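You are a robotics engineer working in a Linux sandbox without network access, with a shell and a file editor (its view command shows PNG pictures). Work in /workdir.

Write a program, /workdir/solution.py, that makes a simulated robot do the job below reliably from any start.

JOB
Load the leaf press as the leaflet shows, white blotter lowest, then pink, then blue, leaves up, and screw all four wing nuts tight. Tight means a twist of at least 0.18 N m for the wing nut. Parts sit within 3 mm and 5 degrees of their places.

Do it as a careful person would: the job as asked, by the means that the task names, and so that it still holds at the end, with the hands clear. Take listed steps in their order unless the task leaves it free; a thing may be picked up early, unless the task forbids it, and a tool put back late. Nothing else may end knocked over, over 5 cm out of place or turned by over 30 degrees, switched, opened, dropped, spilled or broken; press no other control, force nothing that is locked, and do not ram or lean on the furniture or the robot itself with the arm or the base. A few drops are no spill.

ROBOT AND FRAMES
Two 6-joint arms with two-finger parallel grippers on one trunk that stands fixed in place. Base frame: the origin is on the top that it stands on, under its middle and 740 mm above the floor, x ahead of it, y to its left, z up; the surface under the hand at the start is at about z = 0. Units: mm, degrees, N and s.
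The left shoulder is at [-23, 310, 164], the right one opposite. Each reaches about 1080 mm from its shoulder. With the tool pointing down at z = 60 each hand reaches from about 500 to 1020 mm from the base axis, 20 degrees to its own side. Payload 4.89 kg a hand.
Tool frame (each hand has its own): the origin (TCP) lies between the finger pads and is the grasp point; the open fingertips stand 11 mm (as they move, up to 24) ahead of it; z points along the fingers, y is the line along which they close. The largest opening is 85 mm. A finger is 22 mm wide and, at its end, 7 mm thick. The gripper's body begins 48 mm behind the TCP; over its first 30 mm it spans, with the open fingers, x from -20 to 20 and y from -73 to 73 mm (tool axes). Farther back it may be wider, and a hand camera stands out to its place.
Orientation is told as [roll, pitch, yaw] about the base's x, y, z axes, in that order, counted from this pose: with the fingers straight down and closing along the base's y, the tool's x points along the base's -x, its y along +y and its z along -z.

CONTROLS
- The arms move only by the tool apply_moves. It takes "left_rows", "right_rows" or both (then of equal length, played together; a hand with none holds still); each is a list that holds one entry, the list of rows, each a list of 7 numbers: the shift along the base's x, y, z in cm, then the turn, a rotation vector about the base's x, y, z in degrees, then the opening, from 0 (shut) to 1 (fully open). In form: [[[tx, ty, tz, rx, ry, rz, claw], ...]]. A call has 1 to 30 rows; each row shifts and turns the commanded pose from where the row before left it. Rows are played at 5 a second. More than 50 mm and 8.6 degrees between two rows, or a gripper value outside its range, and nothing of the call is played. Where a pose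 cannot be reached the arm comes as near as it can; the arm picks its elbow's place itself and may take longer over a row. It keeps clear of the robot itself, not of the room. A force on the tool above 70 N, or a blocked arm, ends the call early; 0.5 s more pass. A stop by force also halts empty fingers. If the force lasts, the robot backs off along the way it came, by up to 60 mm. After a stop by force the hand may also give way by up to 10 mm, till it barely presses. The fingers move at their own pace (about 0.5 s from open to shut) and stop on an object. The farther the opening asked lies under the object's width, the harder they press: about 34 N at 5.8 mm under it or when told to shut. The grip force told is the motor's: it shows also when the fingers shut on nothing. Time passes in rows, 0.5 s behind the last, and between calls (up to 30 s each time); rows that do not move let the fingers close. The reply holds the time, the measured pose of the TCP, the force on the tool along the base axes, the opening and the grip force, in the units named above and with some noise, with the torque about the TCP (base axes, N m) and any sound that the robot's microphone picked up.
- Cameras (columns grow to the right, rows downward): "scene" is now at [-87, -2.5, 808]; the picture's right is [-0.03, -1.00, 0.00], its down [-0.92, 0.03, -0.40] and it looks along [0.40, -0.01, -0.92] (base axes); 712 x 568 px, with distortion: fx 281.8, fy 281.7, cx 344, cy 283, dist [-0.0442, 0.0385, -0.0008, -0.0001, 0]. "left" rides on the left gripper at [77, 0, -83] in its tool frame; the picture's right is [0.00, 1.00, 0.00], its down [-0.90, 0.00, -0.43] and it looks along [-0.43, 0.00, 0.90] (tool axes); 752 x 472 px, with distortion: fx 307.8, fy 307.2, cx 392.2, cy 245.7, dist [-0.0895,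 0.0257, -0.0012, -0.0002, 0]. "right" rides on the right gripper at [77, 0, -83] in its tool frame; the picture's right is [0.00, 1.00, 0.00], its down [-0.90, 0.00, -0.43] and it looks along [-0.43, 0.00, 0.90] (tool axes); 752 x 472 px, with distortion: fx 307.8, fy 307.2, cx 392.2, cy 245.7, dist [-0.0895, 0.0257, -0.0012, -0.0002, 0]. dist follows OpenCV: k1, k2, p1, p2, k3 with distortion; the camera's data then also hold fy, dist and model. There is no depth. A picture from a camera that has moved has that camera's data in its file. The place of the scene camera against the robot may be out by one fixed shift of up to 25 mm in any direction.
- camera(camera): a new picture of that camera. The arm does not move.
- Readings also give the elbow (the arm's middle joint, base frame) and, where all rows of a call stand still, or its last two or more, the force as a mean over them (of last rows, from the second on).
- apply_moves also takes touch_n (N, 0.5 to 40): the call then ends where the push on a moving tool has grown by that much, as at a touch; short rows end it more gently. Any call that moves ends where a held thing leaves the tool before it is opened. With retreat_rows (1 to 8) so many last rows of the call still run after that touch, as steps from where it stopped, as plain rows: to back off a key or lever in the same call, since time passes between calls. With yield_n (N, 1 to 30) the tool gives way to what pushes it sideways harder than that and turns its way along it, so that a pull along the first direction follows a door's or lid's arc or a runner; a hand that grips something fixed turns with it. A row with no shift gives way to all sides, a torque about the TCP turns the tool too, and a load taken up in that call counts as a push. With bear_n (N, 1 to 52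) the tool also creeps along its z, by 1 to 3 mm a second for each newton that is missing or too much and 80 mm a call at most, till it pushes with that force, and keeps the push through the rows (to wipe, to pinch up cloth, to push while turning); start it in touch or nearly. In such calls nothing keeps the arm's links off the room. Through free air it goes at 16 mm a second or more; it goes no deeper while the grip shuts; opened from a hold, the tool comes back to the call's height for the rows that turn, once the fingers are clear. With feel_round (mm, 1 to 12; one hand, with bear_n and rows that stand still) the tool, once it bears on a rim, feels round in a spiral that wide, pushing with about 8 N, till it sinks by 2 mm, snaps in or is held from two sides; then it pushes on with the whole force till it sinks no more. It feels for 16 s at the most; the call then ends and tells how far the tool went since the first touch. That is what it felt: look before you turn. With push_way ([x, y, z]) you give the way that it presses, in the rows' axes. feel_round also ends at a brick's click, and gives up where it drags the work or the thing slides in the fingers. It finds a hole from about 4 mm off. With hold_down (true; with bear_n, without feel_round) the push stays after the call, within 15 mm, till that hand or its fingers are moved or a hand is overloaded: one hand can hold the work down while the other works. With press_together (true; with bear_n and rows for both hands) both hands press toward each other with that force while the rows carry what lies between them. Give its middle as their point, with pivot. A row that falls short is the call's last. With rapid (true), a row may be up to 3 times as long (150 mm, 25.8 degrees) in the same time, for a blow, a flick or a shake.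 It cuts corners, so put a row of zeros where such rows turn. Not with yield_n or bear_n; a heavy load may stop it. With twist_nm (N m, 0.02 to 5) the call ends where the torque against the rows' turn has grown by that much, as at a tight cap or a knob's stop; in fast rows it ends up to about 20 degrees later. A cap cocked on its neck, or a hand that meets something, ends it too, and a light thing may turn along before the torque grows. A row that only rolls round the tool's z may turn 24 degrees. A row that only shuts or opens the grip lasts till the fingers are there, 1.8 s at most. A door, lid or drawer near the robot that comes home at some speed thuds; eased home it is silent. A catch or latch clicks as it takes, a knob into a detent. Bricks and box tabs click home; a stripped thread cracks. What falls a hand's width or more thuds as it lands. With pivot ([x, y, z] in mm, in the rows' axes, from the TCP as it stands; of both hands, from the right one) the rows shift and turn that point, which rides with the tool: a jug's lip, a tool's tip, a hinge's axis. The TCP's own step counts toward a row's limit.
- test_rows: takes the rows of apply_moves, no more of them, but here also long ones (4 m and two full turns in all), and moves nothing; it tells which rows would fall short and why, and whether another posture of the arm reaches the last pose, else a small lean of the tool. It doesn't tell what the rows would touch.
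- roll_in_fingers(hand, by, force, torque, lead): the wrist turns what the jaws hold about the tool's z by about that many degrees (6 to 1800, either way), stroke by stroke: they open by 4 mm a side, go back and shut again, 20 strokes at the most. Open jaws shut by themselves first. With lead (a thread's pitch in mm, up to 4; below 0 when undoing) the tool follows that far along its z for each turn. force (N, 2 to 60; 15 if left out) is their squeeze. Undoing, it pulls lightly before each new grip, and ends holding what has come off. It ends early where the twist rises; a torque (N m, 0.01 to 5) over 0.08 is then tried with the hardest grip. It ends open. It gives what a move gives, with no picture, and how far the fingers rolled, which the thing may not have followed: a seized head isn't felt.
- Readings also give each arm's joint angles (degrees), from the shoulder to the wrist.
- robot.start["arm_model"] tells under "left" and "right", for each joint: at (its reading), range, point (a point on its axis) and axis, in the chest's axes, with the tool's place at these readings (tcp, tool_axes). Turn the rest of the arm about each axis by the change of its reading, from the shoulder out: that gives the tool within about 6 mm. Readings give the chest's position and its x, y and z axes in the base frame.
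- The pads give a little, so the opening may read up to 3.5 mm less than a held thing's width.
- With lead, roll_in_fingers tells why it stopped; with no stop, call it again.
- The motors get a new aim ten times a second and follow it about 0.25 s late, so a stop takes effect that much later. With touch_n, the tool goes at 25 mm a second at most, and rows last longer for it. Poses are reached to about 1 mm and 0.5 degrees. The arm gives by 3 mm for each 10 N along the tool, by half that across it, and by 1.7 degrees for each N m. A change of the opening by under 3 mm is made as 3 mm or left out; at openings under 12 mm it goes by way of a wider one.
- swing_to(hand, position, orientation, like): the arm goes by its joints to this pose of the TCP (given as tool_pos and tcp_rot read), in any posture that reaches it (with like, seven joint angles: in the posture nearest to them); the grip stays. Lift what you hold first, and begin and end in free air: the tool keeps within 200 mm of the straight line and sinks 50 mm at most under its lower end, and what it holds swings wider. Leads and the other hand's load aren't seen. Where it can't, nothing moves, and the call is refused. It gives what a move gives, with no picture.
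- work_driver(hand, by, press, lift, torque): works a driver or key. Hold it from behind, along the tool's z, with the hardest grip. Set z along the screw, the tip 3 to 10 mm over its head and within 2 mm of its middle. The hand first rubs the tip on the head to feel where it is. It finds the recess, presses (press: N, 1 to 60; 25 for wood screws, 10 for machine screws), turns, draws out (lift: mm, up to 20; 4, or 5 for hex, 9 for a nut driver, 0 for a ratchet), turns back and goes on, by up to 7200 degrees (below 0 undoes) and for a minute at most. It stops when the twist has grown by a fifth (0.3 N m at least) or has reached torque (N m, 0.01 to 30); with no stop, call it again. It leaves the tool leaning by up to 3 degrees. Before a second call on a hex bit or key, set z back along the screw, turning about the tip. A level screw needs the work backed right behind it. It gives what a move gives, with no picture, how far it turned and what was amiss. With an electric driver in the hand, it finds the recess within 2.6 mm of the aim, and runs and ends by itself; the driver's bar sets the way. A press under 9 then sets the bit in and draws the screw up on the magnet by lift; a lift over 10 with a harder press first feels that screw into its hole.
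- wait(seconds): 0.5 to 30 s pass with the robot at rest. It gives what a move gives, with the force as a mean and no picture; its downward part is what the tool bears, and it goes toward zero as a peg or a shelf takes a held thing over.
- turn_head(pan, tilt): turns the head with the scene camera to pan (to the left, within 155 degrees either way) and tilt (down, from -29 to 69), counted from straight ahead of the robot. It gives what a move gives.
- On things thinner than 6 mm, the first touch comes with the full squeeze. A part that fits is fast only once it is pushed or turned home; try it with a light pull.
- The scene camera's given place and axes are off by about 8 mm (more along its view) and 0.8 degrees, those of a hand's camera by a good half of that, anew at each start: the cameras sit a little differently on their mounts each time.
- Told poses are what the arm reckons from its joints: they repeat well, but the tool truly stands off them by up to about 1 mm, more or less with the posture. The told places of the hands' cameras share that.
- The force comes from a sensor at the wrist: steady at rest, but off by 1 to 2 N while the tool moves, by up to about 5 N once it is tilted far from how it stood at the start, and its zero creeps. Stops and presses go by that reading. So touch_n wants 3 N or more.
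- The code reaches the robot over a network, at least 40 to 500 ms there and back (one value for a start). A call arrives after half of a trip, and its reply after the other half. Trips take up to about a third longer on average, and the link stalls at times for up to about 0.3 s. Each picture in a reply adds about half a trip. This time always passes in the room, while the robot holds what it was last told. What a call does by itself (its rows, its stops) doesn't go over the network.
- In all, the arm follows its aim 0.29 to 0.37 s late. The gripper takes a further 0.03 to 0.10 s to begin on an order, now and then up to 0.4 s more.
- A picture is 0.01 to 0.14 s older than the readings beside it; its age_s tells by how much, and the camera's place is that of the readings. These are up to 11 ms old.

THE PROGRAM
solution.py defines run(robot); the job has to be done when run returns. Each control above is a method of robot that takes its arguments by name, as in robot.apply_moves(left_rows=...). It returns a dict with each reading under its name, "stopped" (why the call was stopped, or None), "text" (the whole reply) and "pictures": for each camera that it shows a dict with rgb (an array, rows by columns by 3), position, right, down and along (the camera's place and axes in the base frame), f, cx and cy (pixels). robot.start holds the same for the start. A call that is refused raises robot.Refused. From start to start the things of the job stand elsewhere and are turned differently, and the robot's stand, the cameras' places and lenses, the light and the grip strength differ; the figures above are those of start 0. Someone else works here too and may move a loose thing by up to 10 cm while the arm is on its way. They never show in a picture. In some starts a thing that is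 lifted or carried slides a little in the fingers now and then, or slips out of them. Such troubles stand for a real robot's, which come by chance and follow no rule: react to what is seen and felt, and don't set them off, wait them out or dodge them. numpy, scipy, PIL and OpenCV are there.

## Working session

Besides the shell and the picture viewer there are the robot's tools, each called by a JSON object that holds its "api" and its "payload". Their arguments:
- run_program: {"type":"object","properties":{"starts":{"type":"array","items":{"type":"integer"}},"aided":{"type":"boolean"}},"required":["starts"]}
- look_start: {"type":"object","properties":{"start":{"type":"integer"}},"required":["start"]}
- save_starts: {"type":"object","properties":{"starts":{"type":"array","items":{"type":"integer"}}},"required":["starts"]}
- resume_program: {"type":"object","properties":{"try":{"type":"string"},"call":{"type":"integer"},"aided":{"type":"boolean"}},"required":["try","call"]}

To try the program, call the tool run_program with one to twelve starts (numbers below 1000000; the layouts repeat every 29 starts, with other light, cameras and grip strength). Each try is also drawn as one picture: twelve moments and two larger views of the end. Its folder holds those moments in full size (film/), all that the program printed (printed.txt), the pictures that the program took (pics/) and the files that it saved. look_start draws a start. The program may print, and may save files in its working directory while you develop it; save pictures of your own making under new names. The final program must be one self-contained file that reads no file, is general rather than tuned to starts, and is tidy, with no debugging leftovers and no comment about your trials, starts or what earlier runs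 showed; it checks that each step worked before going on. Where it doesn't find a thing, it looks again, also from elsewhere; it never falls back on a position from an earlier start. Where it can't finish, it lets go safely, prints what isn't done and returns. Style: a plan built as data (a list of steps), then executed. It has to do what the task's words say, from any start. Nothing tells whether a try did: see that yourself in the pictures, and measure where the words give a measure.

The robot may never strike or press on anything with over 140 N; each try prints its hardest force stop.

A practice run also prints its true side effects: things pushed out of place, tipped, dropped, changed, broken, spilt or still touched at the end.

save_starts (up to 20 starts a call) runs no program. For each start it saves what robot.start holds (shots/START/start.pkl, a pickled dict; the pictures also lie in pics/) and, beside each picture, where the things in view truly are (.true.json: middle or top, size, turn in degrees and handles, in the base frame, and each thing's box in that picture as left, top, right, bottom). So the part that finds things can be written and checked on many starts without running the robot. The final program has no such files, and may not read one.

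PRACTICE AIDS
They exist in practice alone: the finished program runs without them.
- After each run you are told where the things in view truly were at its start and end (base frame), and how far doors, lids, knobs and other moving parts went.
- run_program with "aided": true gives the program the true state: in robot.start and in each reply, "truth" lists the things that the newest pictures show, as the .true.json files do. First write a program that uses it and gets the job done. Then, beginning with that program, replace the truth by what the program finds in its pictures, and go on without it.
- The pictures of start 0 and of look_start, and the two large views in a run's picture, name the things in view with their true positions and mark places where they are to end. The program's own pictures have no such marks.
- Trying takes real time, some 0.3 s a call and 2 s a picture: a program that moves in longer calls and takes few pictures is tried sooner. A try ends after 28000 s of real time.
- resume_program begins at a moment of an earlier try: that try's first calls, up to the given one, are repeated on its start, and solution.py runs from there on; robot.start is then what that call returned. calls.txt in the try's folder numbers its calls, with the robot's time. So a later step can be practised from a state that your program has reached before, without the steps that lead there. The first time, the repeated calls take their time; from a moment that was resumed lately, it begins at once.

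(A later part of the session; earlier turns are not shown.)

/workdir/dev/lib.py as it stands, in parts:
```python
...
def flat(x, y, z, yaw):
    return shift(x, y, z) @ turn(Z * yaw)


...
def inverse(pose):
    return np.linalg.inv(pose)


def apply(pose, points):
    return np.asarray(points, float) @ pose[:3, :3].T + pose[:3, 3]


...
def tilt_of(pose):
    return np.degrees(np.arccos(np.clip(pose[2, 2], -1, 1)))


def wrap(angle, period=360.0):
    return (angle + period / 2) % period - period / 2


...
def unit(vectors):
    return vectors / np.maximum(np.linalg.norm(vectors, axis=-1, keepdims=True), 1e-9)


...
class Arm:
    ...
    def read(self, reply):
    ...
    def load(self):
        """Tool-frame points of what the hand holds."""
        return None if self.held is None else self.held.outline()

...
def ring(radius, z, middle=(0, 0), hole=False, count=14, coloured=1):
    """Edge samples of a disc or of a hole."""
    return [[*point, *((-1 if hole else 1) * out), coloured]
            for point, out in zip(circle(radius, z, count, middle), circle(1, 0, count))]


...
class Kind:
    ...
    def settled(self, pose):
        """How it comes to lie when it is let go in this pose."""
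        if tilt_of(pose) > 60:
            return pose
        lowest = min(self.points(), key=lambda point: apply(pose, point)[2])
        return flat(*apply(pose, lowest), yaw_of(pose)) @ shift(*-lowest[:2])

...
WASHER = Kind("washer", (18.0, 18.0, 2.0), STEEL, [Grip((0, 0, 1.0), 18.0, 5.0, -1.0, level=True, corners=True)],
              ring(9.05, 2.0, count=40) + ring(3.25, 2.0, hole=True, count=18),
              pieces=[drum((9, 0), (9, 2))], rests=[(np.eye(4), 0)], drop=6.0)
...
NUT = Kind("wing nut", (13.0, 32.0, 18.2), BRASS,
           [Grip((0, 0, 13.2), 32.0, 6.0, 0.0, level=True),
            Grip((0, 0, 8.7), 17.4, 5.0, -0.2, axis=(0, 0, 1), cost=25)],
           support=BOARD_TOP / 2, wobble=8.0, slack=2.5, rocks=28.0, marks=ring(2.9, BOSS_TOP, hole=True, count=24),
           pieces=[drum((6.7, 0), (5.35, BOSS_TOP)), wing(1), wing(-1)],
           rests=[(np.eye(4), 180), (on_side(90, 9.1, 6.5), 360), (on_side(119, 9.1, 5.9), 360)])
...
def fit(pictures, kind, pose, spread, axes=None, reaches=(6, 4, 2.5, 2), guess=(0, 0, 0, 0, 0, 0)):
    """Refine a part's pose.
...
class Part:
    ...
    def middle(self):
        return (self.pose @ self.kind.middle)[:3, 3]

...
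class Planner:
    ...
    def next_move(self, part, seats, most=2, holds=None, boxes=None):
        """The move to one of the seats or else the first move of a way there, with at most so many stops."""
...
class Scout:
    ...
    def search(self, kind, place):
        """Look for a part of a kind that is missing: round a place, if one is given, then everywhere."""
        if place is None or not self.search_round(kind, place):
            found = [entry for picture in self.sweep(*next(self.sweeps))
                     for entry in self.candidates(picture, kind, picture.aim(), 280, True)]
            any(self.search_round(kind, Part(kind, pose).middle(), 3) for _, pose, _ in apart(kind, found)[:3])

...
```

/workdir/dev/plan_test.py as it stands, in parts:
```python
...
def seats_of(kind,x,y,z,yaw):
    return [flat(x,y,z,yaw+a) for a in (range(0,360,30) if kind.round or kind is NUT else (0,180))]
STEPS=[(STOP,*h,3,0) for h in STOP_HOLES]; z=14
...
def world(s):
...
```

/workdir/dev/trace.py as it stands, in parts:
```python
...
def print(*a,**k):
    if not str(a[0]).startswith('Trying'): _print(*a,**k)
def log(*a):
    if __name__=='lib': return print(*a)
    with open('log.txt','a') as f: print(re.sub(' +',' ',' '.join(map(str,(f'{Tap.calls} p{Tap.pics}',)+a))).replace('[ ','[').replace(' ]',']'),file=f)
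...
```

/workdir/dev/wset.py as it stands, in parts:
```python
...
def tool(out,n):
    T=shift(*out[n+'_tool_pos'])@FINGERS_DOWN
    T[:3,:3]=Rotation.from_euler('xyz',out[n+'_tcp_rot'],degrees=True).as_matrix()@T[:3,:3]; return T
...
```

```bash
cd /workdir; cat > /tmp/a3.py <<'E'
from off import *
G=pickle.load(open('/tmp/wset.pkl','rb'))
for i,g in enumerate(G):
    s=''
    for e in g['events']:
        if e[0]=='sunk':
            T=e[3]; q=apply(T,g['pose'][:3,3]); a=unit(T[:3,0]*(1,1,0)); b=unit(T[:3,1]*(1,1,0))
            s+=' %s(%.1f %.1f z%.1f)'%('OK' if e[1]<3 else '',q@a,q@b,q[2])
    print(i,g['run'][:3],g['run'][9:],g['lean'],'G'*g['grounded'],s[:260])
E
dev/py /tmp/a3.py
```

```text
0 042 0 0   OK(0.2 0.9 z63.3)
1 042 0 -10   OK(-0.3 -0.5 z59.4)
2 042 0 0   OK(0.7 -0.5 z59.8)
3 042 0 -10   OK(-1.1 -0.0 z60.7)
4 042 2 0   OK(0.9 -0.8 z61.1)
5 042 2 -10   (0.3 0.9 z63.6) (-0.3 0.8 z63.8) (0.1 1.9 z63.7) (-0.5 -0.4 z63.7) (0.1 0.5 z63.7) OK(-1.8 1.0 z57.8)
6 042 2 0   OK(-0.6 -0.4 z59.6)
7 042 2 -10   OK(-0.0 -0.1 z58.8)
8 043 31 0   OK(-0.6 -0.2 z61.0)
9 043 31 0   OK(-0.3 0.6 z60.1)
10 043 31 0   OK(1.3 0.1 z60.7)
11 043 31 0   OK(0.1 0.5 z59.7)
12 044 6 10   OK(0.5 0.4 z60.3)
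13 044 6 10  
14 044 7 25   OK(-0.7 0.3 z59.7)
15 044 7 18 G  OK(0.1 -0.0 z56.4)
16 044 7 0   OK(0.9 -1.1 z60.0)
17 055 8 -25  
18 055 9 18 G  OK(0.5 0.0 z56.0)
19 055 9 -18 G  OK(0.5 -0.0 z56.5)
20 055 9 -10   (0.6 0.2 z66.5) (0.1 0.3 z66.2) (0.5 -1.6 z67.2) OK(-0.2 0.2 z59.1)
21 055 9 40 G  OK(0.3 -0.1 z56.0)
22 056 11 0  
23 056 11 -18 G  OK(0.0 0.7 z56.0)
24 056 11 0  
25 056 11 0   (0.3 1.0 z67.7)
26 056 11 -10   (0.3 -0.6 z71.0) (0.5 -0.6 z70.5)
27 058 13 -18   (0.1 -0.1 z66.8) OK(0.1 -0.2 z60.2)
28 058 13 18   (0.0 0.6 z67.8) OK(0.4 -0.2 z59.6)
29 058 13 -10   (0.4 -0.1 z67.0) OK(-0.0 -0.1 z60.4)
30 058 13 0   (1.0 -0.5 z65.4) (1.7 -0.2 z66.3) (2.9 -0.7 z67.3) OK(0.9 -0.1 z62.0)
31 058 39 0   OK(0.2 -0.9 z60.4)
32 058 39 0   (0.7 0.9 z67.7) OK(0.8 0.3 z60.3)
33 058 39 -10   OK(0.7 -0.5 z59.9)
34 058 39 -18   (-0.5 -0.1 z67.8) (0.3 0.6 z66.9) (-1.3 1.0 z68.1) OK(1.3 0.1 z60.3)
35 059 30 -25   (1.0 -0.7 z67.5) (0.7 -0.6 z67.0) (0.0 -1.5 z68.2) OK(0.7 0.1 z60.4)
36 059 30 -18   (4.3 0.0 z67.9) OK(0.8 -0.1 z59.5)
37 059 30 10   OK(0.4 -1.1 z60.7)
38 059 30 0   OK(-1.4 -0.7 z60.6)
39 059 41 0   OK(0.5 -0.0 z59.8)
40 059 41 -10   (-0.5 0.3 z67.9) (-1.4 -0.5 z68.2) (-0.8 0.3 z67.9) OK(0.3 -0.7 z60.7)
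41 059 41 -18   OK(0.5 -1.1 z59.2)
42 059 41 -25   (-1.9 -0.3 z67.4) (-2.4 -0.6 z67.7) (-3.6 0.5 z67.7) (-1.7 -0.6 z67.7) (-2.1 0.6 z67.3) (-3.2 -1.7 z67.7) (-1.5 0.1 z67.2) (-3.8 -0.6 z67.7) (-1.1 1.2 z67.2) (-3.5 -1.7 z68.0) (-2.9 1.6 z67.2) (-2.5 -2.6 z68.0) (-4.6 0.2 z67.5) (-0.5 -0.6 z67.1)
43 059 41 -32 G  (8.2 0.0 z66.1)
```

```bash
cd /workdir; cat > /tmp/a4.py <<'E'
from off import *
G=pickle.load(open('/tmp/wset.pkl','rb'))
def sil(pose,cam,th,R=9.0):
    e=np.array(ring(R,2.0,count=40)+ring(3.25,2.0,hole=True,count=18),float)
    c=apply(inverse(pose),cam)
    e[(e[:,3:6]*(c-e[:,:3])).sum(1)>0,2]=2.0-th
    return replace(WASHER,edges=e)
rows=[]
for i,g in enumerate(G):
    out=[]
    for n,P in g['pics'][:2]:
        P.rgb=np.float32(P.rgb)
        pose=P.tool@g['pose']; closing=P.tool[:3,1]; axes=flat(0,0,0,np.degrees(np.arctan2(-closing[0],closing[1])))
        r=[]
        for K,tilt in ((WASHER,.4),(WASHER,5),(sil(pose,P.pose[:3,3],1.6),5),(sil(pose,P.pose[:3,3],1.0),5)):
            f=fit([P],K,pose,(1.5,1,.4,tilt,tilt/2,1),axes,(7,4,2.5,2)); r.append([f.quality,*f.step[[0,1,3,4]]])
        out.append(r)
    out=np.array(out); rows.append((g['lean'],out))
    print('%2d %3d'%(i,g['lean']),' | '.join('%.2f x%4.1f y%4.1f r%5.1f p%4.1f'%tuple(v) for v in out.mean(0)))
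for lo,hi in((-40,-15),(-12,-5),(-1,1),(5,50)):
    A=np.concatenate([o for l,o in rows if lo<=l<=hi]); print(lo,hi,len(A)); print(np.median(A,0))
E
dev/py /tmp/a4.py
```

```text
 0   0 0.74 x-0.5 y-0.6 r -0.1 p 0.0 | 0.82 x-0.5 y-0.7 r -3.6 p 0.2 | 0.92 x-0.6 y-0.8 r -4.1 p-0.5 | 0.89 x-0.8 y-0.8 r -2.9 p-1.5
 1 -10 0.97 x-0.7 y 0.2 r -0.0 p 0.0 | 0.97 x-0.8 y 0.2 r -0.1 p 0.4 | 0.88 x-0.4 y 0.2 r -0.2 p 2.5 | 0.70 x-0.5 y 0.1 r  1.4 p 2.3
 2   0 0.99 x 0.8 y 0.2 r  0.1 p 0.0 | 0.99 x 0.8 y 0.2 r  2.1 p 0.1 | 0.74 x 0.7 y 0.2 r  1.0 p-0.4 | 0.78 x 1.2 y 0.1 r  2.2 p 2.4
 3 -10 1.00 x-0.8 y 0.1 r -0.0 p 0.0 | 1.00 x-0.9 y 0.1 r -0.0 p 0.5 | 0.86 x-1.0 y 0.1 r  0.1 p-0.2 | 0.66 x-0.6 y 0.1 r -0.0 p 1.4
 4   0 0.82 x 1.0 y 0.5 r  0.1 p-0.0 | 0.82 x 1.0 y 0.6 r  2.5 p-1.5 | 0.78 x 1.1 y 0.6 r  2.7 p-1.9 | 0.77 x 1.2 y 0.6 r  2.4 p-1.2
 5 -10 0.55 x 0.3 y-0.4 r  0.0 p-0.0 | 0.52 x 0.5 y-0.4 r  0.3 p-1.4 | 0.98 x 2.1 y-0.4 r -0.1 p-3.2 | 0.95 x 1.8 y-0.4 r  0.0 p-4.5
 6   0 0.85 x 0.1 y 0.4 r  0.0 p-0.0 | 0.85 x 0.1 y 0.4 r  0.0 p-0.2 | 0.67 x 0.0 y 0.4 r  0.6 p-0.4 | 0.68 x 0.6 y 0.1 r -2.6 p 0.5
 7 -10 0.78 x 0.5 y-0.2 r  0.0 p-0.1 | 0.99 x 0.8 y-0.2 r -0.1 p-3.6 | 0.74 x 1.6 y-0.3 r -0.1 p 0.8 | 0.77 x 1.3 y-0.2 r -0.2 p-1.2
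 8   0 0.87 x-0.1 y 0.1 r  0.1 p-0.0 | 0.87 x-0.0 y 0.1 r  2.6 p-0.8 | 0.75 x 0.1 y 0.1 r  2.8 p-0.6 | 0.84 x 0.2 y 0.1 r  2.5 p 0.0
 9   0 0.89 x-0.7 y-0.5 r  0.0 p 0.0 | 0.88 x-0.8 y-0.5 r  0.9 p 0.4 | 0.85 x-0.8 y-0.5 r  1.4 p-0.4 | 0.77 x-0.7 y-0.5 r  1.5 p 1.0
10   0 0.79 x 1.8 y-0.0 r  0.0 p 0.0 | 0.80 x 1.8 y-0.0 r  0.5 p 0.8 | 0.88 x 1.9 y-0.4 r  3.8 p 1.0 | 0.82 x 1.6 y-0.3 r  3.4 p-0.1
11   0 0.76 x 0.1 y-0.3 r -0.1 p 0.0 | 0.85 x 0.2 y-0.4 r -4.6 p 0.7 | 0.87 x 0.1 y-0.4 r -3.9 p 0.1 | 0.83 x-0.0 y-0.5 r -3.0 p-1.0
12  10 0.76 x-0.1 y-0.1 r  0.0 p-0.0 | 0.81 x-0.2 y-0.1 r  2.9 p-1.3 | 0.90 x 0.1 y-0.1 r  1.8 p 1.2 | 0.89 x-0.1 y-0.1 r  2.7 p 0.3
13  10 0.57 x 0.7 y-0.4 r  0.0 p-0.0 | 0.62 x 1.1 y-0.1 r  2.4 p-1.2 | 0.72 x 1.3 y 0.2 r  4.5 p-0.7 | 0.67 x 1.1 y-0.1 r  4.1 p-0.9
14  25 0.98 x-0.4 y-0.5 r -0.0 p-0.0 | 0.98 x-0.4 y-0.6 r -1.0 p-0.8 | 0.98 x-0.3 y-0.6 r -1.0 p-0.4 | 0.99 x-0.3 y-0.6 r -1.1 p-0.7
15  18 0.79 x-0.2 y-0.2 r -0.0 p-0.0 | 0.81 x-0.2 y-0.2 r -1.6 p-0.2 | 0.96 x-0.1 y-0.3 r -0.2 p 0.2 | 0.94 x-0.2 y-0.3 r -0.2 p 0.1
16   0 0.70 x 0.7 y 0.5 r  0.0 p-0.0 | 0.75 x 0.8 y 0.6 r  3.6 p-3.0 | 0.95 x 1.3 y 0.6 r  3.5 p 0.4 | 0.96 x 1.1 y 0.6 r  3.8 p-0.7
17 -25 0.83 x 0.3 y-0.0 r  0.2 p-0.0 | 0.86 x 0.5 y-0.0 r  3.2 p-0.1 | 0.73 x 0.5 y-0.0 r  3.3 p-0.6 | 0.77 x-0.1 y 0.0 r  3.2 p-2.3
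18  18 0.91 x 0.4 y 0.4 r -0.0 p-0.0 | 0.91 x 0.4 y 0.4 r -2.0 p-0.7 | 0.93 x 0.6 y 0.4 r -1.6 p 0.7 | 0.93 x 0.5 y 0.4 r -2.0 p 0.1
19 -18 0.82 x-0.1 y-0.2 r  0.0 p 0.0 | 0.83 x-0.2 y-0.2 r  0.4 p 0.4 | 0.91 x-0.1 y-0.2 r  0.2 p-0.3 | 0.89 x-0.5 y-0.1 r -0.6 p-1.2
20 -10 0.93 x 0.4 y-0.2 r  0.1 p-0.0 | 0.94 x 0.5 y-0.1 r  2.2 p-0.9 | 0.77 x 0.9 y-0.1 r  2.3 p 1.2 | 0.74 x 0.6 y-0.2 r  1.7 p 0.1
21  40 1.00 x-0.1 y-0.4 r  0.0 p 0.0 | 1.00 x-0.1 y-0.4 r  0.5 p 0.4 | 1.00 x-0.1 y-0.4 r  0.0 p 0.5 | 1.00 x-0.1 y-0.4 r  0.0 p 0.4
22   0 0.79 x-0.2 y 0.0 r -0.1 p-0.0 | 0.76 x-0.1 y-0.0 r -3.2 p-1.3 | 0.83 x 0.1 y-0.1 r -2.7 p-1.0 | 0.86 x-0.1 y-0.0 r -2.8 p-1.4
23 -18 0.87 x 0.2 y-0.7 r -0.1 p 0.0 | 0.89 x 0.2 y-0.7 r -1.1 p 0.3 | 0.94 x 0.2 y-0.8 r  0.1 p-0.4 | 0.95 x-0.1 y-0.8 r  0.7 p-1.5
24   0 0.82 x-0.1 y 0.5 r  0.0 p 0.0 | 0.81 x-0.1 y 0.5 r  1.4 p 0.8 | 0.83 x-0.1 y 0.5 r  1.1 p 0.7 | 0.85 x-0.3 y 0.5 r  1.1 p-0.3
25   0 0.82 x 1.6 y-0.3 r -0.1 p-0.0 | 0.80 x 1.6 y-0.4 r -2.4 p-0.6 | 0.90 x 1.7 y-0.2 r -3.7 p-0.6 | 0.81 x 1.5 y-0.2 r -2.9 p-1.4
26 -10 0.73 x 0.4 y 0.2 r -0.1 p-0.0 | 0.85 x 0.3 y 0.5 r -5.2 p-2.6 | 0.80 x 0.8 y 0.3 r -3.9 p 1.0 | 0.83 x 0.5 y 0.3 r -3.7 p-0.8
27 -18 0.94 x 0.1 y-0.3 r  0.2 p 0.0 | 0.94 x 0.1 y-0.3 r  1.8 p 0.3 | 0.85 x 0.6 y-0.4 r  2.0 p 2.4 | 0.84 x 0.2 y-0.3 r  2.0 p 0.7
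28  18 1.00 x 0.4 y 0.1 r  0.0 p-0.0 | 1.00 x 0.5 y 0.1 r  0.6 p-1.3 | 0.97 x 0.7 y 0.1 r  0.7 p-0.2 | 1.00 x 0.6 y 0.1 r  0.7 p-0.8
29 -10 0.73 x 0.1 y-0.2 r  0.1 p 0.0 | 0.75 x-0.0 y-0.1 r  0.8 p-0.5 | 0.78 x 0.0 y-0.3 r  2.7 p-0.3 | 0.72 x-0.1 y-0.0 r  1.2 p-0.2
30   0 0.68 x 0.7 y 0.4 r  0.0 p-0.0 | 0.73 x 0.6 y 0.4 r  3.0 p-2.8 | 0.88 x 0.9 y 0.4 r  2.7 p-1.0 | 0.89 x 0.8 y 0.4 r  2.7 p-1.3
31   0 0.66 x 2.1 y 0.6 r -0.0 p-0.0 | 0.64 x 2.0 y 0.6 r  0.1 p-1.2 | 0.89 x 2.1 y 0.6 r -0.6 p-0.9 | 0.91 x 1.9 y 0.6 r -0.3 p-1.7
32   0 0.84 x 0.7 y-0.3 r -0.0 p 0.0 | 0.76 x 0.5 y-0.4 r -1.3 p-0.4 | 0.88 x 0.6 y-0.3 r -2.0 p 0.2 | 0.89 x 0.4 y-0.3 r -2.0 p-0.8
33 -10 0.95 x 0.5 y 0.3 r  0.0 p 0.0 | 0.97 x 0.5 y 0.3 r  0.7 p 0.4 | 0.81 x 0.8 y 0.2 r  2.0 p 2.0 | 0.81 x 0.5 y 0.3 r  0.5 p 0.7
34 -18 0.62 x 0.6 y-0.5 r  0.1 p-0.0 | 0.77 x 1.0 y-0.4 r  3.1 p-1.9 | 0.91 x 1.6 y-0.2 r  3.8 p-0.0 | 0.85 x 1.1 y-0.3 r  3.1 p-1.4
35 -25 0.43 x-0.1 y-0.2 r -0.0 p 0.0 | 0.69 x 0.7 y-0.0 r -1.1 p-4.2 | 0.87 x 1.6 y 0.4 r -2.9 p-0.6 | 0.89 x 1.1 y 0.4 r -2.5 p-2.1
36 -18 0.71 x 0.5 y-0.2 r  0.0 p 0.0 | 0.87 x 0.5 y-0.1 r -1.0 p 1.6 | 0.95 x 0.8 y 0.2 r -2.7 p 2.8 | 0.94 x 0.4 y 0.2 r -2.6 p 1.2
37  10 0.89 x 0.8 y 0.3 r  0.1 p 0.0 | 0.90 x 0.7 y 0.3 r  3.8 p 1.4 | 0.74 x 0.8 y 0.4 r  3.1 p 1.4 | 0.88 x 0.8 y 0.4 r  3.7 p 1.5
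38   0 0.89 x-1.2 y 0.5 r -0.1 p-0.0 | 0.90 x-1.2 y 0.5 r -2.8 p-0.4 | 0.65 x-1.0 y 0.5 r -1.3 p 0.7 | 0.76 x-1.0 y 0.5 r -2.4 p 0.1
39   0 0.76 x 0.4 y-0.4 r -0.1 p-0.0 | 0.77 x 0.4 y-0.5 r -2.8 p-0.4 | 0.73 x 0.7 y-0.3 r -2.2 p 0.7 | 0.71 x 0.5 y-0.3 r -2.9 p-0.7
40 -10 0.73 x 0.4 y 0.7 r -0.1 p-0.0 | 0.78 x 0.1 y 0.6 r -3.5 p-3.2 | 0.97 x 0.5 y 0.6 r -3.6 p-1.6 | 0.95 x 0.1 y 0.6 r -3.6 p-2.8
41 -18 0.57 x 0.3 y 1.1 r -0.0 p-0.0 | 0.56 x 0.8 y 0.4 r -5.5 p-3.1 | 0.94 x 1.8 y 0.5 r -6.0 p 1.3 | 0.95 x 1.4 y 0.4 r -5.9 p-0.2
42 -25 0.45 x 1.1 y 0.2 r -0.0 p-0.0 | 0.54 x 1.0 y 0.2 r -4.0 p-2.7 | 0.85 x 1.7 y 0.6 r -8.1 p-0.5 | 0.70 x 1.4 y 0.1 r -6.4 p-1.6
43 -32 0.86 x 0.6 y 0.3 r  0.0 p 0.1 | 0.67 x-0.7 y 0.5 r -0.8 p-2.1 | 0.88 x 0.1 y 0.3 r -0.5 p 0.0 | 0.85 x-0.5 y 0.3 r -0.5 p-1.7
-40 -15 19
[[ 0.8  0.3 -0.2  0.   0. ]
 [ 0.7  0.5 -0.1 -0.5  0.1]
 [ 0.9  0.9  0.  -0.4 -0.2]
 [ 0.9  0.6  0.  -0.6 -1.5]]
-12 -5 18
[[ 0.8  0.3  0.1  0.  -0. ]
 [ 0.9  0.4  0.1 -0.  -0.8]
 [ 0.8  0.5  0.1 -0.  -0.1]
 [ 0.8  0.1  0.  -0.1 -1.2]]
-1 1 33
[[ 0.8  0.5  0.2 -0.  -0. ]
 [ 0.8  0.3  0.2  0.3 -0.4]
 [ 0.9  0.6  0.1  1.  -0.3]
 [ 0.8  0.5  0.   0.  -0.8]]
5 50 15
[[ 0.9  0.1 -0.1  0.  -0. ]
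 [ 0.9  0.1 -0.1  0.5 -0.7]
 [ 1.   0.4  0.   0.1  0.4]
 [ 1.   0.2 -0.1  0.2 -0.2]]
```

```bash
cd /workdir; awk '/STEP 20 /{f=1} f' runs/059_start30/log.txt | grep -v " press \[\|saved\|refit\|lined\|seen 1\|stroke 1\| nut 5\| nut 6" | cut -c1-190 | head -90
```

```text
878 p152 STEP 20 run down: wing nut at (50.0, -33.0), 63 mm up
878 p152 move [289.7 -204.6 8.6] yaw 144.3 tilt 89.8 right 0 True 2 1
887 p154 seen 2 [289.8 -206.9 6.8] yaw 151.0 tilt 92.2 q 0.87 s 1.00 c 0.97
893 p154 weak 11.9 7.9
894 p154 gripped 11.6 17.5 [0.1 -0.3 3.7] [0.3 0.8 -0.8] True
898 p155 held MOVED [0.4 0.8 0.1 -0. -0.4 -2.8] 0.44 [1.9 -1.2 1.6 0. 0.9 -0.3] 0.56
902 p155 touch [0.2 -0.1 6.4] [1.2 1.3 1.3]
903 p155 touch [0. 0.2 6.2] [1.5 1.2 1.4]
905 p155 move [283. 120. 6.5] yaw 0.0 tilt 90.0 right 32 False 1 0
910 p156 TROUBLE the wing nut is not where it was
916 p158 candidate wing nut 1.0 [288.1 128.8 -2.7] yaw -105.2 tilt 90.6
919 p159 DRAG [288.1 128.8 -2.7] yaw -105.2 tilt 90.6 left [11.5 -27.7 0.]
928 p159 touch [-0.3 0.2 16.] [-0.3 -0.8 1.1]
937 p161 candidate wing nut 1.0 [287.6 124.7 6.5] yaw 96.5 tilt 91.0
940 p162 move [287.6 124.7 6.5] yaw 96.5 tilt 91.0 left 40 True 1 0
947 p164 seen 2 [287.9 124.5 6.3] yaw 99.5 tilt 91.6 q 0.91 s 1.00 c 0.97
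951 p164 gripped 31.3 17.5 [0.9 1. 2.9] [0.1 0.1 -0.7] True
955 p165 held [-0.5 0.8 -0.3 -0.1 -0.5 -0.9] 0.82 [-0. 0.7 -0.5 -0.1 -0.6 -1.] 0.80
959 p165 move [241. 177. 9.] yaw 60.0 tilt 0.0 left 0 False 0 0
967 p167 seen 2 [241.5 176.6 9.3] yaw 67.1 tilt 1.1 q 0.93 s 1.00 c 0.64
969 p167 gripped 31.9 19.2 [-1.2 -0.9 -0.2] [-0.3 0.7 -0.1] False
973 p168 held [-0.2 0.1 0.4 0.3 -0.6 -2.5] 0.95 [-1.1 0. 1.5 0.3 -1.2 -2.4] 0.95
976 p169 held [-0.2 -0.2 0.4 0.3 -0.3 0.5] 0.91 [-1. -0.2 1.4 0.3 -0.9 0.6] 0.94
982 p170 held [-0.4 0. 0.4 0.1 -0.2 1.1] 0.98 [-1. 0. 1.1 0.1 -0.7 1.] 0.97
983 p170 touch [0. 0. 4.1] [-0.9 -1.1 -0.1]
983 p170 sunk 1.1 drop 0.0
987 p171 placed [49.7 -33.3 74.2] yaw 1.1 tilt 0.7 q 0.94 s 1.00 c 0.98
1085 p175 stopped: stopped in row 4 (left hand): the torque grew by the amount asked; the commanded pose is now the measured one 3.2 34.4
1085 p175 stroke 38/180 tip 70.3 3.2 [0. -0.3 -0.5] -0.13 True 
1087 p175 STEP 21 run down: wing nut at (-50.0, 33.0), 63 mm up
1087 p175 DRAG [66.9 -52.6 5.3] yaw -102.9 tilt 111.4 right [49.5 49.5 0.]
1095 p175 touch [0.1 0.1 7.6] [0.2 0.5 1.5]
1104 p177 candidate wing nut 0.81 [69.6 -52. 7.] yaw -175.2 tilt 93.2
1107 p178 move [69.6 -52. 7.] yaw -175.2 tilt 93.2 right 40 False 2 1
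1115 p180 seen 2 [69.9 -51.6 6.4] yaw 179.2 tilt 91.1 q 0.76 s 1.00 c 0.89
1118 p180 gripped 12.5 0.1 [0.2 0.9 0.7] [-0.3 0.1 -0.2] False
1119 p180 TROUBLE the fingers did not close on the wing nut
1128 p182 candidate wing nut 0.88 [69. -49.6 7.3] yaw -175.9 tilt 93.4
1131 p183 move [69. -49.6 7.3] yaw -175.9 tilt 93.4 right -40 False 2 1
1138 p185 seen 2 [69.2 -49.3 6.6] yaw -177.5 tilt 92.4 q 0.55 s 1.00 c 0.99
1138 p185 TROUBLE the wing nut is not where it was
1147 p187 candidate wing nut 0.88 [68.7 -49.5 6.6] yaw 178.4 tilt 91.1
1150 p188 move [68.7 -49.5 6.6] yaw 178.4 tilt 91.1 left 40 False 2 1
1161 p190 seen 2 [69.1 -48.7 7.6] yaw 163.9 tilt 86.1 q 0.77 s 1.00 c 0.92
1165 p190 gripped 11.9 0.0 [-0.7 0. 0.] [-0.7 -0. 0.4] False
1166 p190 TROUBLE the fingers did not close on the wing nut
1175 p192 candidate wing nut 0.9 [69.7 -45.6 6.7] yaw 177.1 tilt 89.8
1178 p193 move [69.7 -45.6 6.7] yaw 177.1 tilt 89.8 left -40 False 2 1
1185 p195 seen 2 [69.7 -45.2 6.1] yaw 178.9 tilt 90.4 q 0.89 s 1.00 c 0.99
1188 p195 gripped 12.8 0.1 [-0.3 0.1 -0.3] [-0.7 0.1 -0.7] False
1189 p195 TROUBLE the fingers did not close on the wing nut
1198 p197 candidate wing nut 0.9 [69.8 -43.2 6.8] yaw -176.7 tilt 90.3
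1201 p198 move [69.8 -43.2 6.8] yaw -176.7 tilt 90.3 left 58 False 2 1
1208 p200 seen 2 [70. -42.9 6.4] yaw -174.0 tilt 91.0 q 0.87 s 1.00 c 0.93
1212 p200 gripped 12.5 0.0 [-0.2 0.1 0.1] [0.5 -0.2 -0.1] False
1213 p200 TROUBLE the fingers did not close on the wing nut
1222 p202 candidate wing nut 0.9 [69.7 -39.8 7.3] yaw -174.2 tilt 91.6
1225 p203 move [69.7 -39.8 7.3] yaw -174.2 tilt 91.6 right 58 False 2 1
1235 p205 seen 2 [70. -40.2 6.1] yaw -166.6 tilt 93.5 q 0.83 s 1.00 c 0.90
1239 p205 gripped 11.9 0.2 [1.6 1.5 1.4] [-0.9 0.4 0.5] False
1240 p205 TROUBLE the fingers did not close on the wing nut
1249 p207 candidate wing nut 0.8 [70. -37.7 6.8] yaw -174.2 tilt 91.6
1252 p208 move [70. -37.7 6.8] yaw -174.2 tilt 91.6 right 40 False 2 1
1260 p210 seen 2 [70. -37.6 6.6] yaw -178.7 tilt 90.1 q 0.80 s 1.00 c 0.96
1263 p210 gripped 12.5 0.0 [0.3 0.4 0.3] [-0.1 -0.5 0.6] False
1264 p210 TROUBLE the fingers did not close on the wing nut
1273 p212 candidate wing nut 0.88 [69.7 -35.9 6.9] yaw -166.7 tilt 93.0
1276 p213 move [69.7 -35.9 6.9] yaw -166.7 tilt 93.0 right -40 False 2 1
1283 p215 seen 2 [70.2 -35.5 6.3] yaw -174.3 tilt 90.3 q 0.77 s 1.00 c 0.99
1287 p215 gripped 11.9 0.0 [0.6 1.3 0.7] [-0.1 -0.4 -0.1] False
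1288 p215 TROUBLE the fingers did not close on the wing nut
1297 p217 candidate wing nut 0.92 [68.7 -34.2 6.4] yaw -164.1 tilt 92.5
1300 p218 move [68.7 -34.2 6.4] yaw -164.1 tilt 92.5 left 50 False 2 1
1311 p220 seen 2 [68.9 -33.2 7.] yaw -173.5 tilt 89.7 q 0.89 s 1.00 c 0.82
1314 p220 gripped 12.5 0.0 [-0.6 0.4 0.5] [-0.1 -0.7 -0.6] False
1315 p220 TROUBLE the fingers did not close on the wing nut
1324 p222 candidate wing nut 0.96 [68. -31.1 6.7] yaw -174.7 tilt 89.3
1327 p223 move [68. -31.1 6.7] yaw -174.7 tilt 89.3 left -50 False 2 1
1334 p225 seen 2 [68.2 -30.7 6.2] yaw -170.3 tilt 90.3 q 0.90 s 1.00 c 1.00
1337 p225 SHORT left [79.9 -29.5 25.3] [-0.1 0. -29.1] [0. 0. 0.] q [47.6 16.4 125.1 108.2 50.3 -135.8] other [-100.1 -12.4 108. 95.7 90.1 -60.4] own [1.4 2.2] left hand would fall short: ro
1337 p225 TROUBLE the left hand fell short
1343 p226 move [68.2 -30.7 6.2] yaw -170.3 tilt 90.3 right 58 False 2 1
1353 p228 seen 2 [68.7 -31.5 6.5] yaw -164.6 tilt 91.9 q 0.90 s 1.00 c 0.89
1356 p228 gripped 12.8 0.1 [0.6 1.6 0.4] [0.3 -0.1 0.1] False
1357 p228 TROUBLE the fingers did not close on the wing nut
1366 p230 candidate wing nut 0.79 [68.1 -29.1 6.6] yaw -160.7 tilt 93.2
1369 p231 move [68.1 -29.1 6.6] yaw -160.7 tilt 93.2 right 50 False 2 1
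1377 p233 seen 2 [68. -28.8 6.7] yaw -169.8 tilt 90.4 q 0.87 s 1.00 c 0.79
1381 p233 SHORT right [78.7 -27.9 25.8] [-0.1 0. -30.] [0. 0. 0.] q [47.7 15.7 122.9 95.5 61.4 28.1] other [-99.9 -12.1 107.6 95.4 90.2 -38.7] own [0.2 0.9] right hand would fall short: row 
1381 p233 TROUBLE the right hand fell short
```

```bash
cd /workdir; cat dev/plan_test.py; cat dev/drop.py | head -60; cat dev/r2.py
```

```text
import os,sys; sys.path.insert(0,'/workdir/dev')
from viz import *
KINDS=[BASE,WHITE_BLOTTER,PINK_BLOTTER,BLUE_BLOTTER,CARD,PLATE,BATTEN,WASHER,STOP,NUT]
LAY=pickle.load(open('/workdir/dev/layouts.pkl','rb'))
class FR: pass
def seats_of(kind,x,y,z,yaw):
    return [flat(x,y,z,yaw+a) for a in (range(0,360,30) if kind.round or kind is NUT else (0,180))]
STEPS=[(STOP,*h,3,0) for h in STOP_HOLES]; z=14
for k in (WHITE_BLOTTER,CARD,PINK_BLOTTER,CARD,BLUE_BLOTTER,CARD,PLATE): STEPS.append((k,0,0,z,0)); z+=k.size[2]
STEPS+=[(BATTEN,x,0,z,90) for x in(50,-50)]+[(WASHER,*s,z+12,0) for s in STUDS]+[(NUT,*s,63,0) for s in STUDS]
def world(s):
    P,A,truth,st=survey_pics(s); r=FR(); r.start=st; rig=Rig(r); b=Bench()
    for a in A.values(): a.grey=np.median([p.grey for p in P if p.arm is a][:3],0)
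    for p in P: p.grey=p.table_colour(); b.chart(p)
    for k,pose,i in LAY[s]:
        kind=KINDS[k]; pose=pose.copy()
        if kind in (NUT,BATTEN):
            m=(pose@kind.middle)[:3,3]; fl=b.floor(m[None],[])[0]
            if kind is NUT:
                up=tilt_of(pose)<45; yaw=yaw_of(pose) if up else np.degrees(np.arctan2(pose[1,2],pose[0,2]))
                pose=flat(m[0],m[1],fl,yaw)@kind.rests[0 if up else int(os.environ.get("REST",1))][0]
            else: pose=flat(m[0],m[1],fl,yaw_of(pose))
        else: pose=flat(*pose[:2,3],kind.support,yaw_of(pose))
        if kind is BASE: b.press=Part(kind,pose)
        else: b.loose.append(Part(kind,pose)); b.stands+=b.loose[-1].stands()
    return rig,b
def work(s):
    cv2.setNumThreads(1)
    rig,b=world(s); pl=Planner(rig,b); out=[]; t0=time.time()
    for a in rig.arms: a.parking=100
    for kind,*at in STEPS:
        part=next(p for p in b.loose if p.kind is kind); o=kind.name.split()[-1][:2]+':'
        for _ in range(4):
            t=time.time(); m=pl.next_move(part,seats_of(kind,*at))
            if not m: o+='FAIL(%d,%d)'%tuple(part.middle()[:2]); break
            for a in rig.arms: a.parking=None if a is m.hold.arm else 100
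            o+=m.hold.arm.name[0].upper()+(str(m.hold.lean) if m.hold.lean else '')+('x' if m.hold.grip is not kind.grips[0] else '')+('g' if m.hold.grounded else '')+('[%.0fs]'%(time.time()-t) if time.time()-t>6 else '')
            if not m.stops:
                b.built.append(Part(kind,m.target))
                if kind is NUT:
                    b.built[-1].pose=shift(z=-5)@m.target
                    try: ar,_,an=pl.stroke(b.built[-1],180); o+='/'+ar.name[0]+('' if an==180 else str(int(an)))
                    except Trouble: o+='/NOSTROKE'
                break
            part.pose=kind.settled(m.target); part.strayed=True; o+='>'
        b.loose.remove(part); out.append(o)
    return f'{s} {time.time()-t0:.0f}s '+' '.join(o if len(o)>4 else o[-1] for o in out)
if __name__=='__main__':
    import multiprocessing as mp
    with mp.Pool(2) as pool:
        for r in pool.imap(work,map(int,sys.argv[1:])): print(r,flush=True)

import random
ATTEMPTS=14
class Drop: at=None; kind=None
_play=Rig.play
def play(self,arm,poses,opening=None,rest=0,**options):
    poses=list(poses)
    if arm.held and Drop.at is not None and not options and opening is None or (arm.held and Drop.at is not None and not options and len(poses)>2):
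        if Drop.at<len(poses):
            k=Drop.at; Drop.at=None
            seq=(poses+poses[-1:]*2)[:k+2][-0:]
            rows=rows_of(arm.pose,seq,arm.asked)
            for r in rows[k:]: r[6]=min(1,(arm.held.width+12)/85)
            for f in range(0,len(rows),30): self.note(self.robot.apply_moves(**{arm.name+'_rows':[rows[f:f+30]]}))
            log('DROPPED',arm.held.kind.name,'row',k,'at',arm.held.moved(arm.pose).middle().round()); Drop.kind=arm.held.kind; Drop.seen=set()
            return _play(self,arm,[],rest=1)
        Drop.at-=len(poses)
    return _play(self,arm,poses,opening,rest,**options)
Rig.play=play
NAMES={'white blotter':'ivy','pink blotter':'fern','blue blotter':'willow','drying card':'card','pressing plate':'plate','clamp batten':'batten','washer':'washer','end stop':'stop','wing nut':'nut'}
_snap=Scout.snap
def snap(self,arm):
    out=self.rig.robot.camera(camera=arm.name)
    T=out.get('truth') or []
    T=T['things'] if isinstance(T,dict) else T
    with open('truth.pkl','ab') as h: pickle.dump((Tap.pics,T),h)
    if Drop.kind and not arm.held:
        for t in T:
            if NAMES[Drop.kind.name] in t['name']:
                key=tuple(np.round(np.array(t['centre'])/3))
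                if key not in Drop.known: log('   TRUTH',t['name'],t['centre'],t['yaw'],t['tilt'],t['foot_top_z'])
    for t in T: Drop.known.add(tuple(np.round(np.array(t['centre'])/3)))
    return Picture(out['pictures'][arm.name],arm)
Drop.known=set()
Scout.snap=snap
def run(robot):
    w=Worker(Tap(robot),WANTED); Tap.rig=w.rig; rnd=random.Random(time.time()); fails=[]
    try:
        for i,step in list(enumerate(PLAN))[:LAST]:
            log('STEP',i,step); Drop.kind=None
            if time.time()-Tap.t0>2100: break
            if step.kind:
                step=replace(step,skill=Worker.place); Drop.at=rnd.randrange(5,34)
            if not w.persist(step):
                log('GAVE UP',i,step); fails.append(i); save(w,f'f{i}')
                if not step.kind or len(fails)>1: break
                w.persist(Worker.recover); w.bench.built.append(Part(step.kind,step.seats()[0]))
            w.rig.play(w.rig.arms[0],[]); save(w,f's{i+1}')
        print('FAILED',fails)
    except Exception: crashed(w)
    log('real',{k:round(v) for k,v in Tap.real.items()},round(time.time()-Tap.t0))
LAST=20
def run(robot):
    w=restore(Tap(robot),glob.glob('/workdir/runs/%s*/s%d.pkl'%(FROM,STEP0))[0]); steps(w,STEP0,STEP1)
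```

```bash
cd /workdir; cat > dev/nut_test.py <<'E'
from plan_test import *
def work(s):
    cv2.setNumThreads(1)
    rig,b=world(s); pl=Planner(rig,b); out=[]; t0=time.time()
    for a in rig.arms: a.parking=100
    for kind,*at in STEPS:
        part=next(p for p in b.loose if p.kind is kind)
        if kind is not NUT: b.built.append(Part(kind,seats_of(kind,*at)[0])); b.loose.remove(part); continue
        m0=part.middle(); o='(%d,%d r%d %s)'%(*m0[:2],np.hypot(*m0[:2]),'up' if tilt_of(part.pose)<45 else '%d'%wrap(np.degrees(np.arctan2(part.pose[1,2],part.pose[0,2])-np.arctan2(m0[1],m0[0]))))
        for _ in range(4):
            m=pl.next_move(part,seats_of(kind,*at))
            if not m: o+='FAIL'; break
            o+=m.hold.arm.name[0].upper()+(str(m.hold.lean) if m.hold.lean else '')+' xyzw'[kind.grips.index(m.hold.grip)].strip()+('g' if m.hold.grounded else '')
            if not m.stops: b.built.append(Part(kind,m.target)); break
            part.pose=kind.settled(m.target); part.strayed=True; o+='>'
        b.loose.remove(part); out.append(o)
    return f'{s} {time.time()-t0:.0f}s '+' '.join(out)
if __name__=='__main__':
    import multiprocessing as mp
    with mp.Pool(2) as pool:
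        for r in pool.imap(work,map(int,sys.argv[1:])): print(r,flush=True)
E
time dev/py dev/nut_test.py $(seq 0 28)
```

```text
0 5s (317,-382 r497 168)L-32>L (315,-425 r529 179)L-32>L (219,-433 r486 62)R32>L (255,-512 r572 up)R-10
1 8s (231,-65 r240 -33)L32>L (67,-54 r86 122)L40x>L32>L (272,-151 r311 87)L32>L (289,-209 r357 87)L32g>L
2 6s (303,-320 r440 -10)R32>L (15,-265 r265 -138)R32>L (214,-466 r513 81)R32>L (307,-249 r395 79)L32>L
3 5s (319,-124 r343 -81)L32>L (175,36 r179 -139)L-18>L (93,37 r100 74)R32>L (248,-125 r278 -159)R32>L
4 7s (97,-149 r177 127)L32>L-10 (210,32 r212 121)L-32>L (140,-102 r173 91)R58>L (149,29 r152 94)R40>L
5 6s (297,-324 r440 4)R40>L (290,-260 r390 60)L-32>L (245,-297 r385 146)R40>L (164,-263 r310 -114)L-18>L
6 8s (146,62 r158 -34)L32>L (289,-136 r319 77)L32>L (219,40 r222 154)L32>L (103,5 r103 -174)L-25>L32>L
7 8s (214,56 r221 -158)L32g>L (154,-11 r155 -177)L-10>L-18>L (53,-72 r90 45)L40>L (244,-164 r294 124)L32>L
8 8s (311,-39 r314 -55)L32>L (158,45 r165 -160)L-10>L32>L (59,-66 r89 157)R-10>L32>L (118,-33 r123 86)L50>L
9 7s (310,-433 r532 24)R32>L (59,-310 r315 62)L-18x>L32>L (184,-494 r527 7)R50g>L (259,-511 r573 51)R32g>L
10 7s (130,-176 r219 -37)L-18>R-10 (218,-213 r305 -44)L-25>L (185,-281 r337 -155)L-32>L (22,-156 r158 -85)R-40>L-10
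11 7s (207,-195 r285 -126)L32>L (154,-251 r295 129)L32>L (59,-280 r286 170)R-32>L (221,-411 r467 -134)L-10>L32>L
12 5s (141,-200 r245 -45)L-18>L (216,-101 r239 105)L32>L (258,-347 r433 -106)L-18>L (79,-179 r196 58)L50>L-10
13 8s (257,35 r259 -15)L32>L (114,-57 r127 -171)L-18>L32>L (311,-115 r332 -143)L32>L (113,13 r114 -115)L-18x>R-32>L
14 4s (306,-127 r331 -4)L32>L (275,-77 r286 -90)L32>L (44,-160 r166 -154)R-18>L (274,-191 r334 10)L32>L
15 11s (62,-536 r540 2)R40>L-10 (266,-540 r602 -14)R50>L-10 (295,-598 r667 -147)R>R32>R (492,568 r751 up)L
16 6s (291,-174 r339 -86)L32>L (199,-256 r324 -64)L-18>L (184,-213 r282 -168)R32g>L (278,-218 r354 -123)L32>L
17 14s (151,-540 r561 177)R40x>L-40>L (209,-561 r599 -107)R32x>R40>L (63,-542 r545 -90)R-40x>R50>L (267,-591 r648 39)R40>L-10
18 6s (190,-44 r195 -160)R32>L (149,51 r158 -177)L-10>L32>L (309,-15 r309 151)L-25>L (302,33 r304 -122)L32>L
19 4s (176,47 r183 159)L32>L (52,-99 r112 57)L40>L (299,51 r303 -166)L32>L (225,-203 r303 -118)L32g>L
20 8s (133,32 r137 134)L18>L32>L (47,-122 r131 63)L40>L (74,-57 r94 80)R-18x>L32>L (132,-60 r145 -95)L40>L
21 4s (311,-40 r313 -46)L32>L (198,34 r201 165)L32>L (121,42 r129 -5)L32>L (280,5 r280 61)L32>L
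22 6s (62,-94 r113 96)R-10x>L-32>R (230,31 r232 -10)L32>L (314,17 r315 -65)L32>L (161,-23 r163 31)L32>L
23 7s (216,-463 r511 -136)R-25>R32>L (154,-300 r337 -100)L-10>L32>L (306,-461 r553 -25)R32>L (236,-265 r355 up)L
24 4s (304,-102 r321 -34)R32>L (297,41 r300 -134)L-32>L (220,-154 r269 -89)L-32>L (218,-44 r223 18)L-32>L
25 11s (87,-31 r93 -127)L10x>L32>L (99,44 r109 122)L-18x>L32>L (188,-94 r210 123)L-32g>L (121,-160 r201 -80)L32>L
26 4s (193,-140 r238 25)L50>L (318,-109 r336 -27)L32>L (305,36 r308 -42)L32>L (126,-156 r200 104)L-32>L
27 8s (160,-147 r217 116)L32>L (292,-195 r351 -24)L32>L (166,-272 r319 2)L32>L (56,-308 r313 -78)L-18x>L32>L
28 10s (174,-162 r238 109)L32g>R (254,-243 r352 -171)L32>L (254,-414 r486 129)L32g>L (192,-255 r319 -77)Lg>L32>R
real	2m8.576s
user	3m58.074s
sys	0m5.430s
```

```bash
cd /workdir; cat > /tmp/g.py <<'E'
import glob,re
from collections import defaultdict
R=defaultdict(list)
for f in sorted(glob.glob('runs/0[45]*/log.txt')):
    step='';cur=None
    L=open(f).read().split('\n')
    for i,l in enumerate(L):
        t=l.split()
        if len(t)<3: continue
        if t[2]=='STEP': step=l
        if 'wing nut' not in step: continue
        if t[2]=='move':
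            a=[x for x in t if x in('left','right')][0]; j=t.index(a)
            if len(t)<j+5: cur=None; continue
            cur=(int(t[j+4]),int(t[j+1]),t[j+2]=='True',float(t[j-1]))
        if t[2]=='seen' and cur: tilt=float(t[t.index('tilt')+1])
        if t[2]=='gripped' and cur:
            nxt=' '.join(L[i+1:i+4])
            ok=float(t[4])>6 and 'TROUBLE' not in nxt
            m=re.search(r'held (MOVED )?\[.*?\] ([-\d.]+)',nxt)
            R[(cur[0],abs(cur[1]),'up' if tilt<45 else '90' if tilt<105 else '119',cur[2])].append(('%.0f'%float(t[3])+('/'+m.group(2)[1:3] if m else '')) if ok else 'X')
for k in sorted(R): print(k,' '.join(R[k]))
E
python3 /tmp/g.py
```

```text
(0, 0, 'up', False) 32/.8 32/.9 32/.9 32/.9 32/.9 32/.9 32/.9 32/.8 32/.9 32/.9
(0, 10, 'up', False) 32/.9
(0, 18, '90', False) 32/.9
(0, 25, '90', False) 32/.9
(0, 32, '90', False) 32/.7 32/.7 32/.9 32/.8
(0, 32, '90', True) 31/.8
(0, 40, '90', False) 31/.9 X
(0, 40, '90', True) 32/.8 32/.7 X 31/.8
(1, 0, '90', True) 12/.4
(1, 10, '90', False) 17/.8
(1, 40, '90', False) X X X X X
(1, 50, '90', False) X X
(1, 58, '90', False) X X X
```

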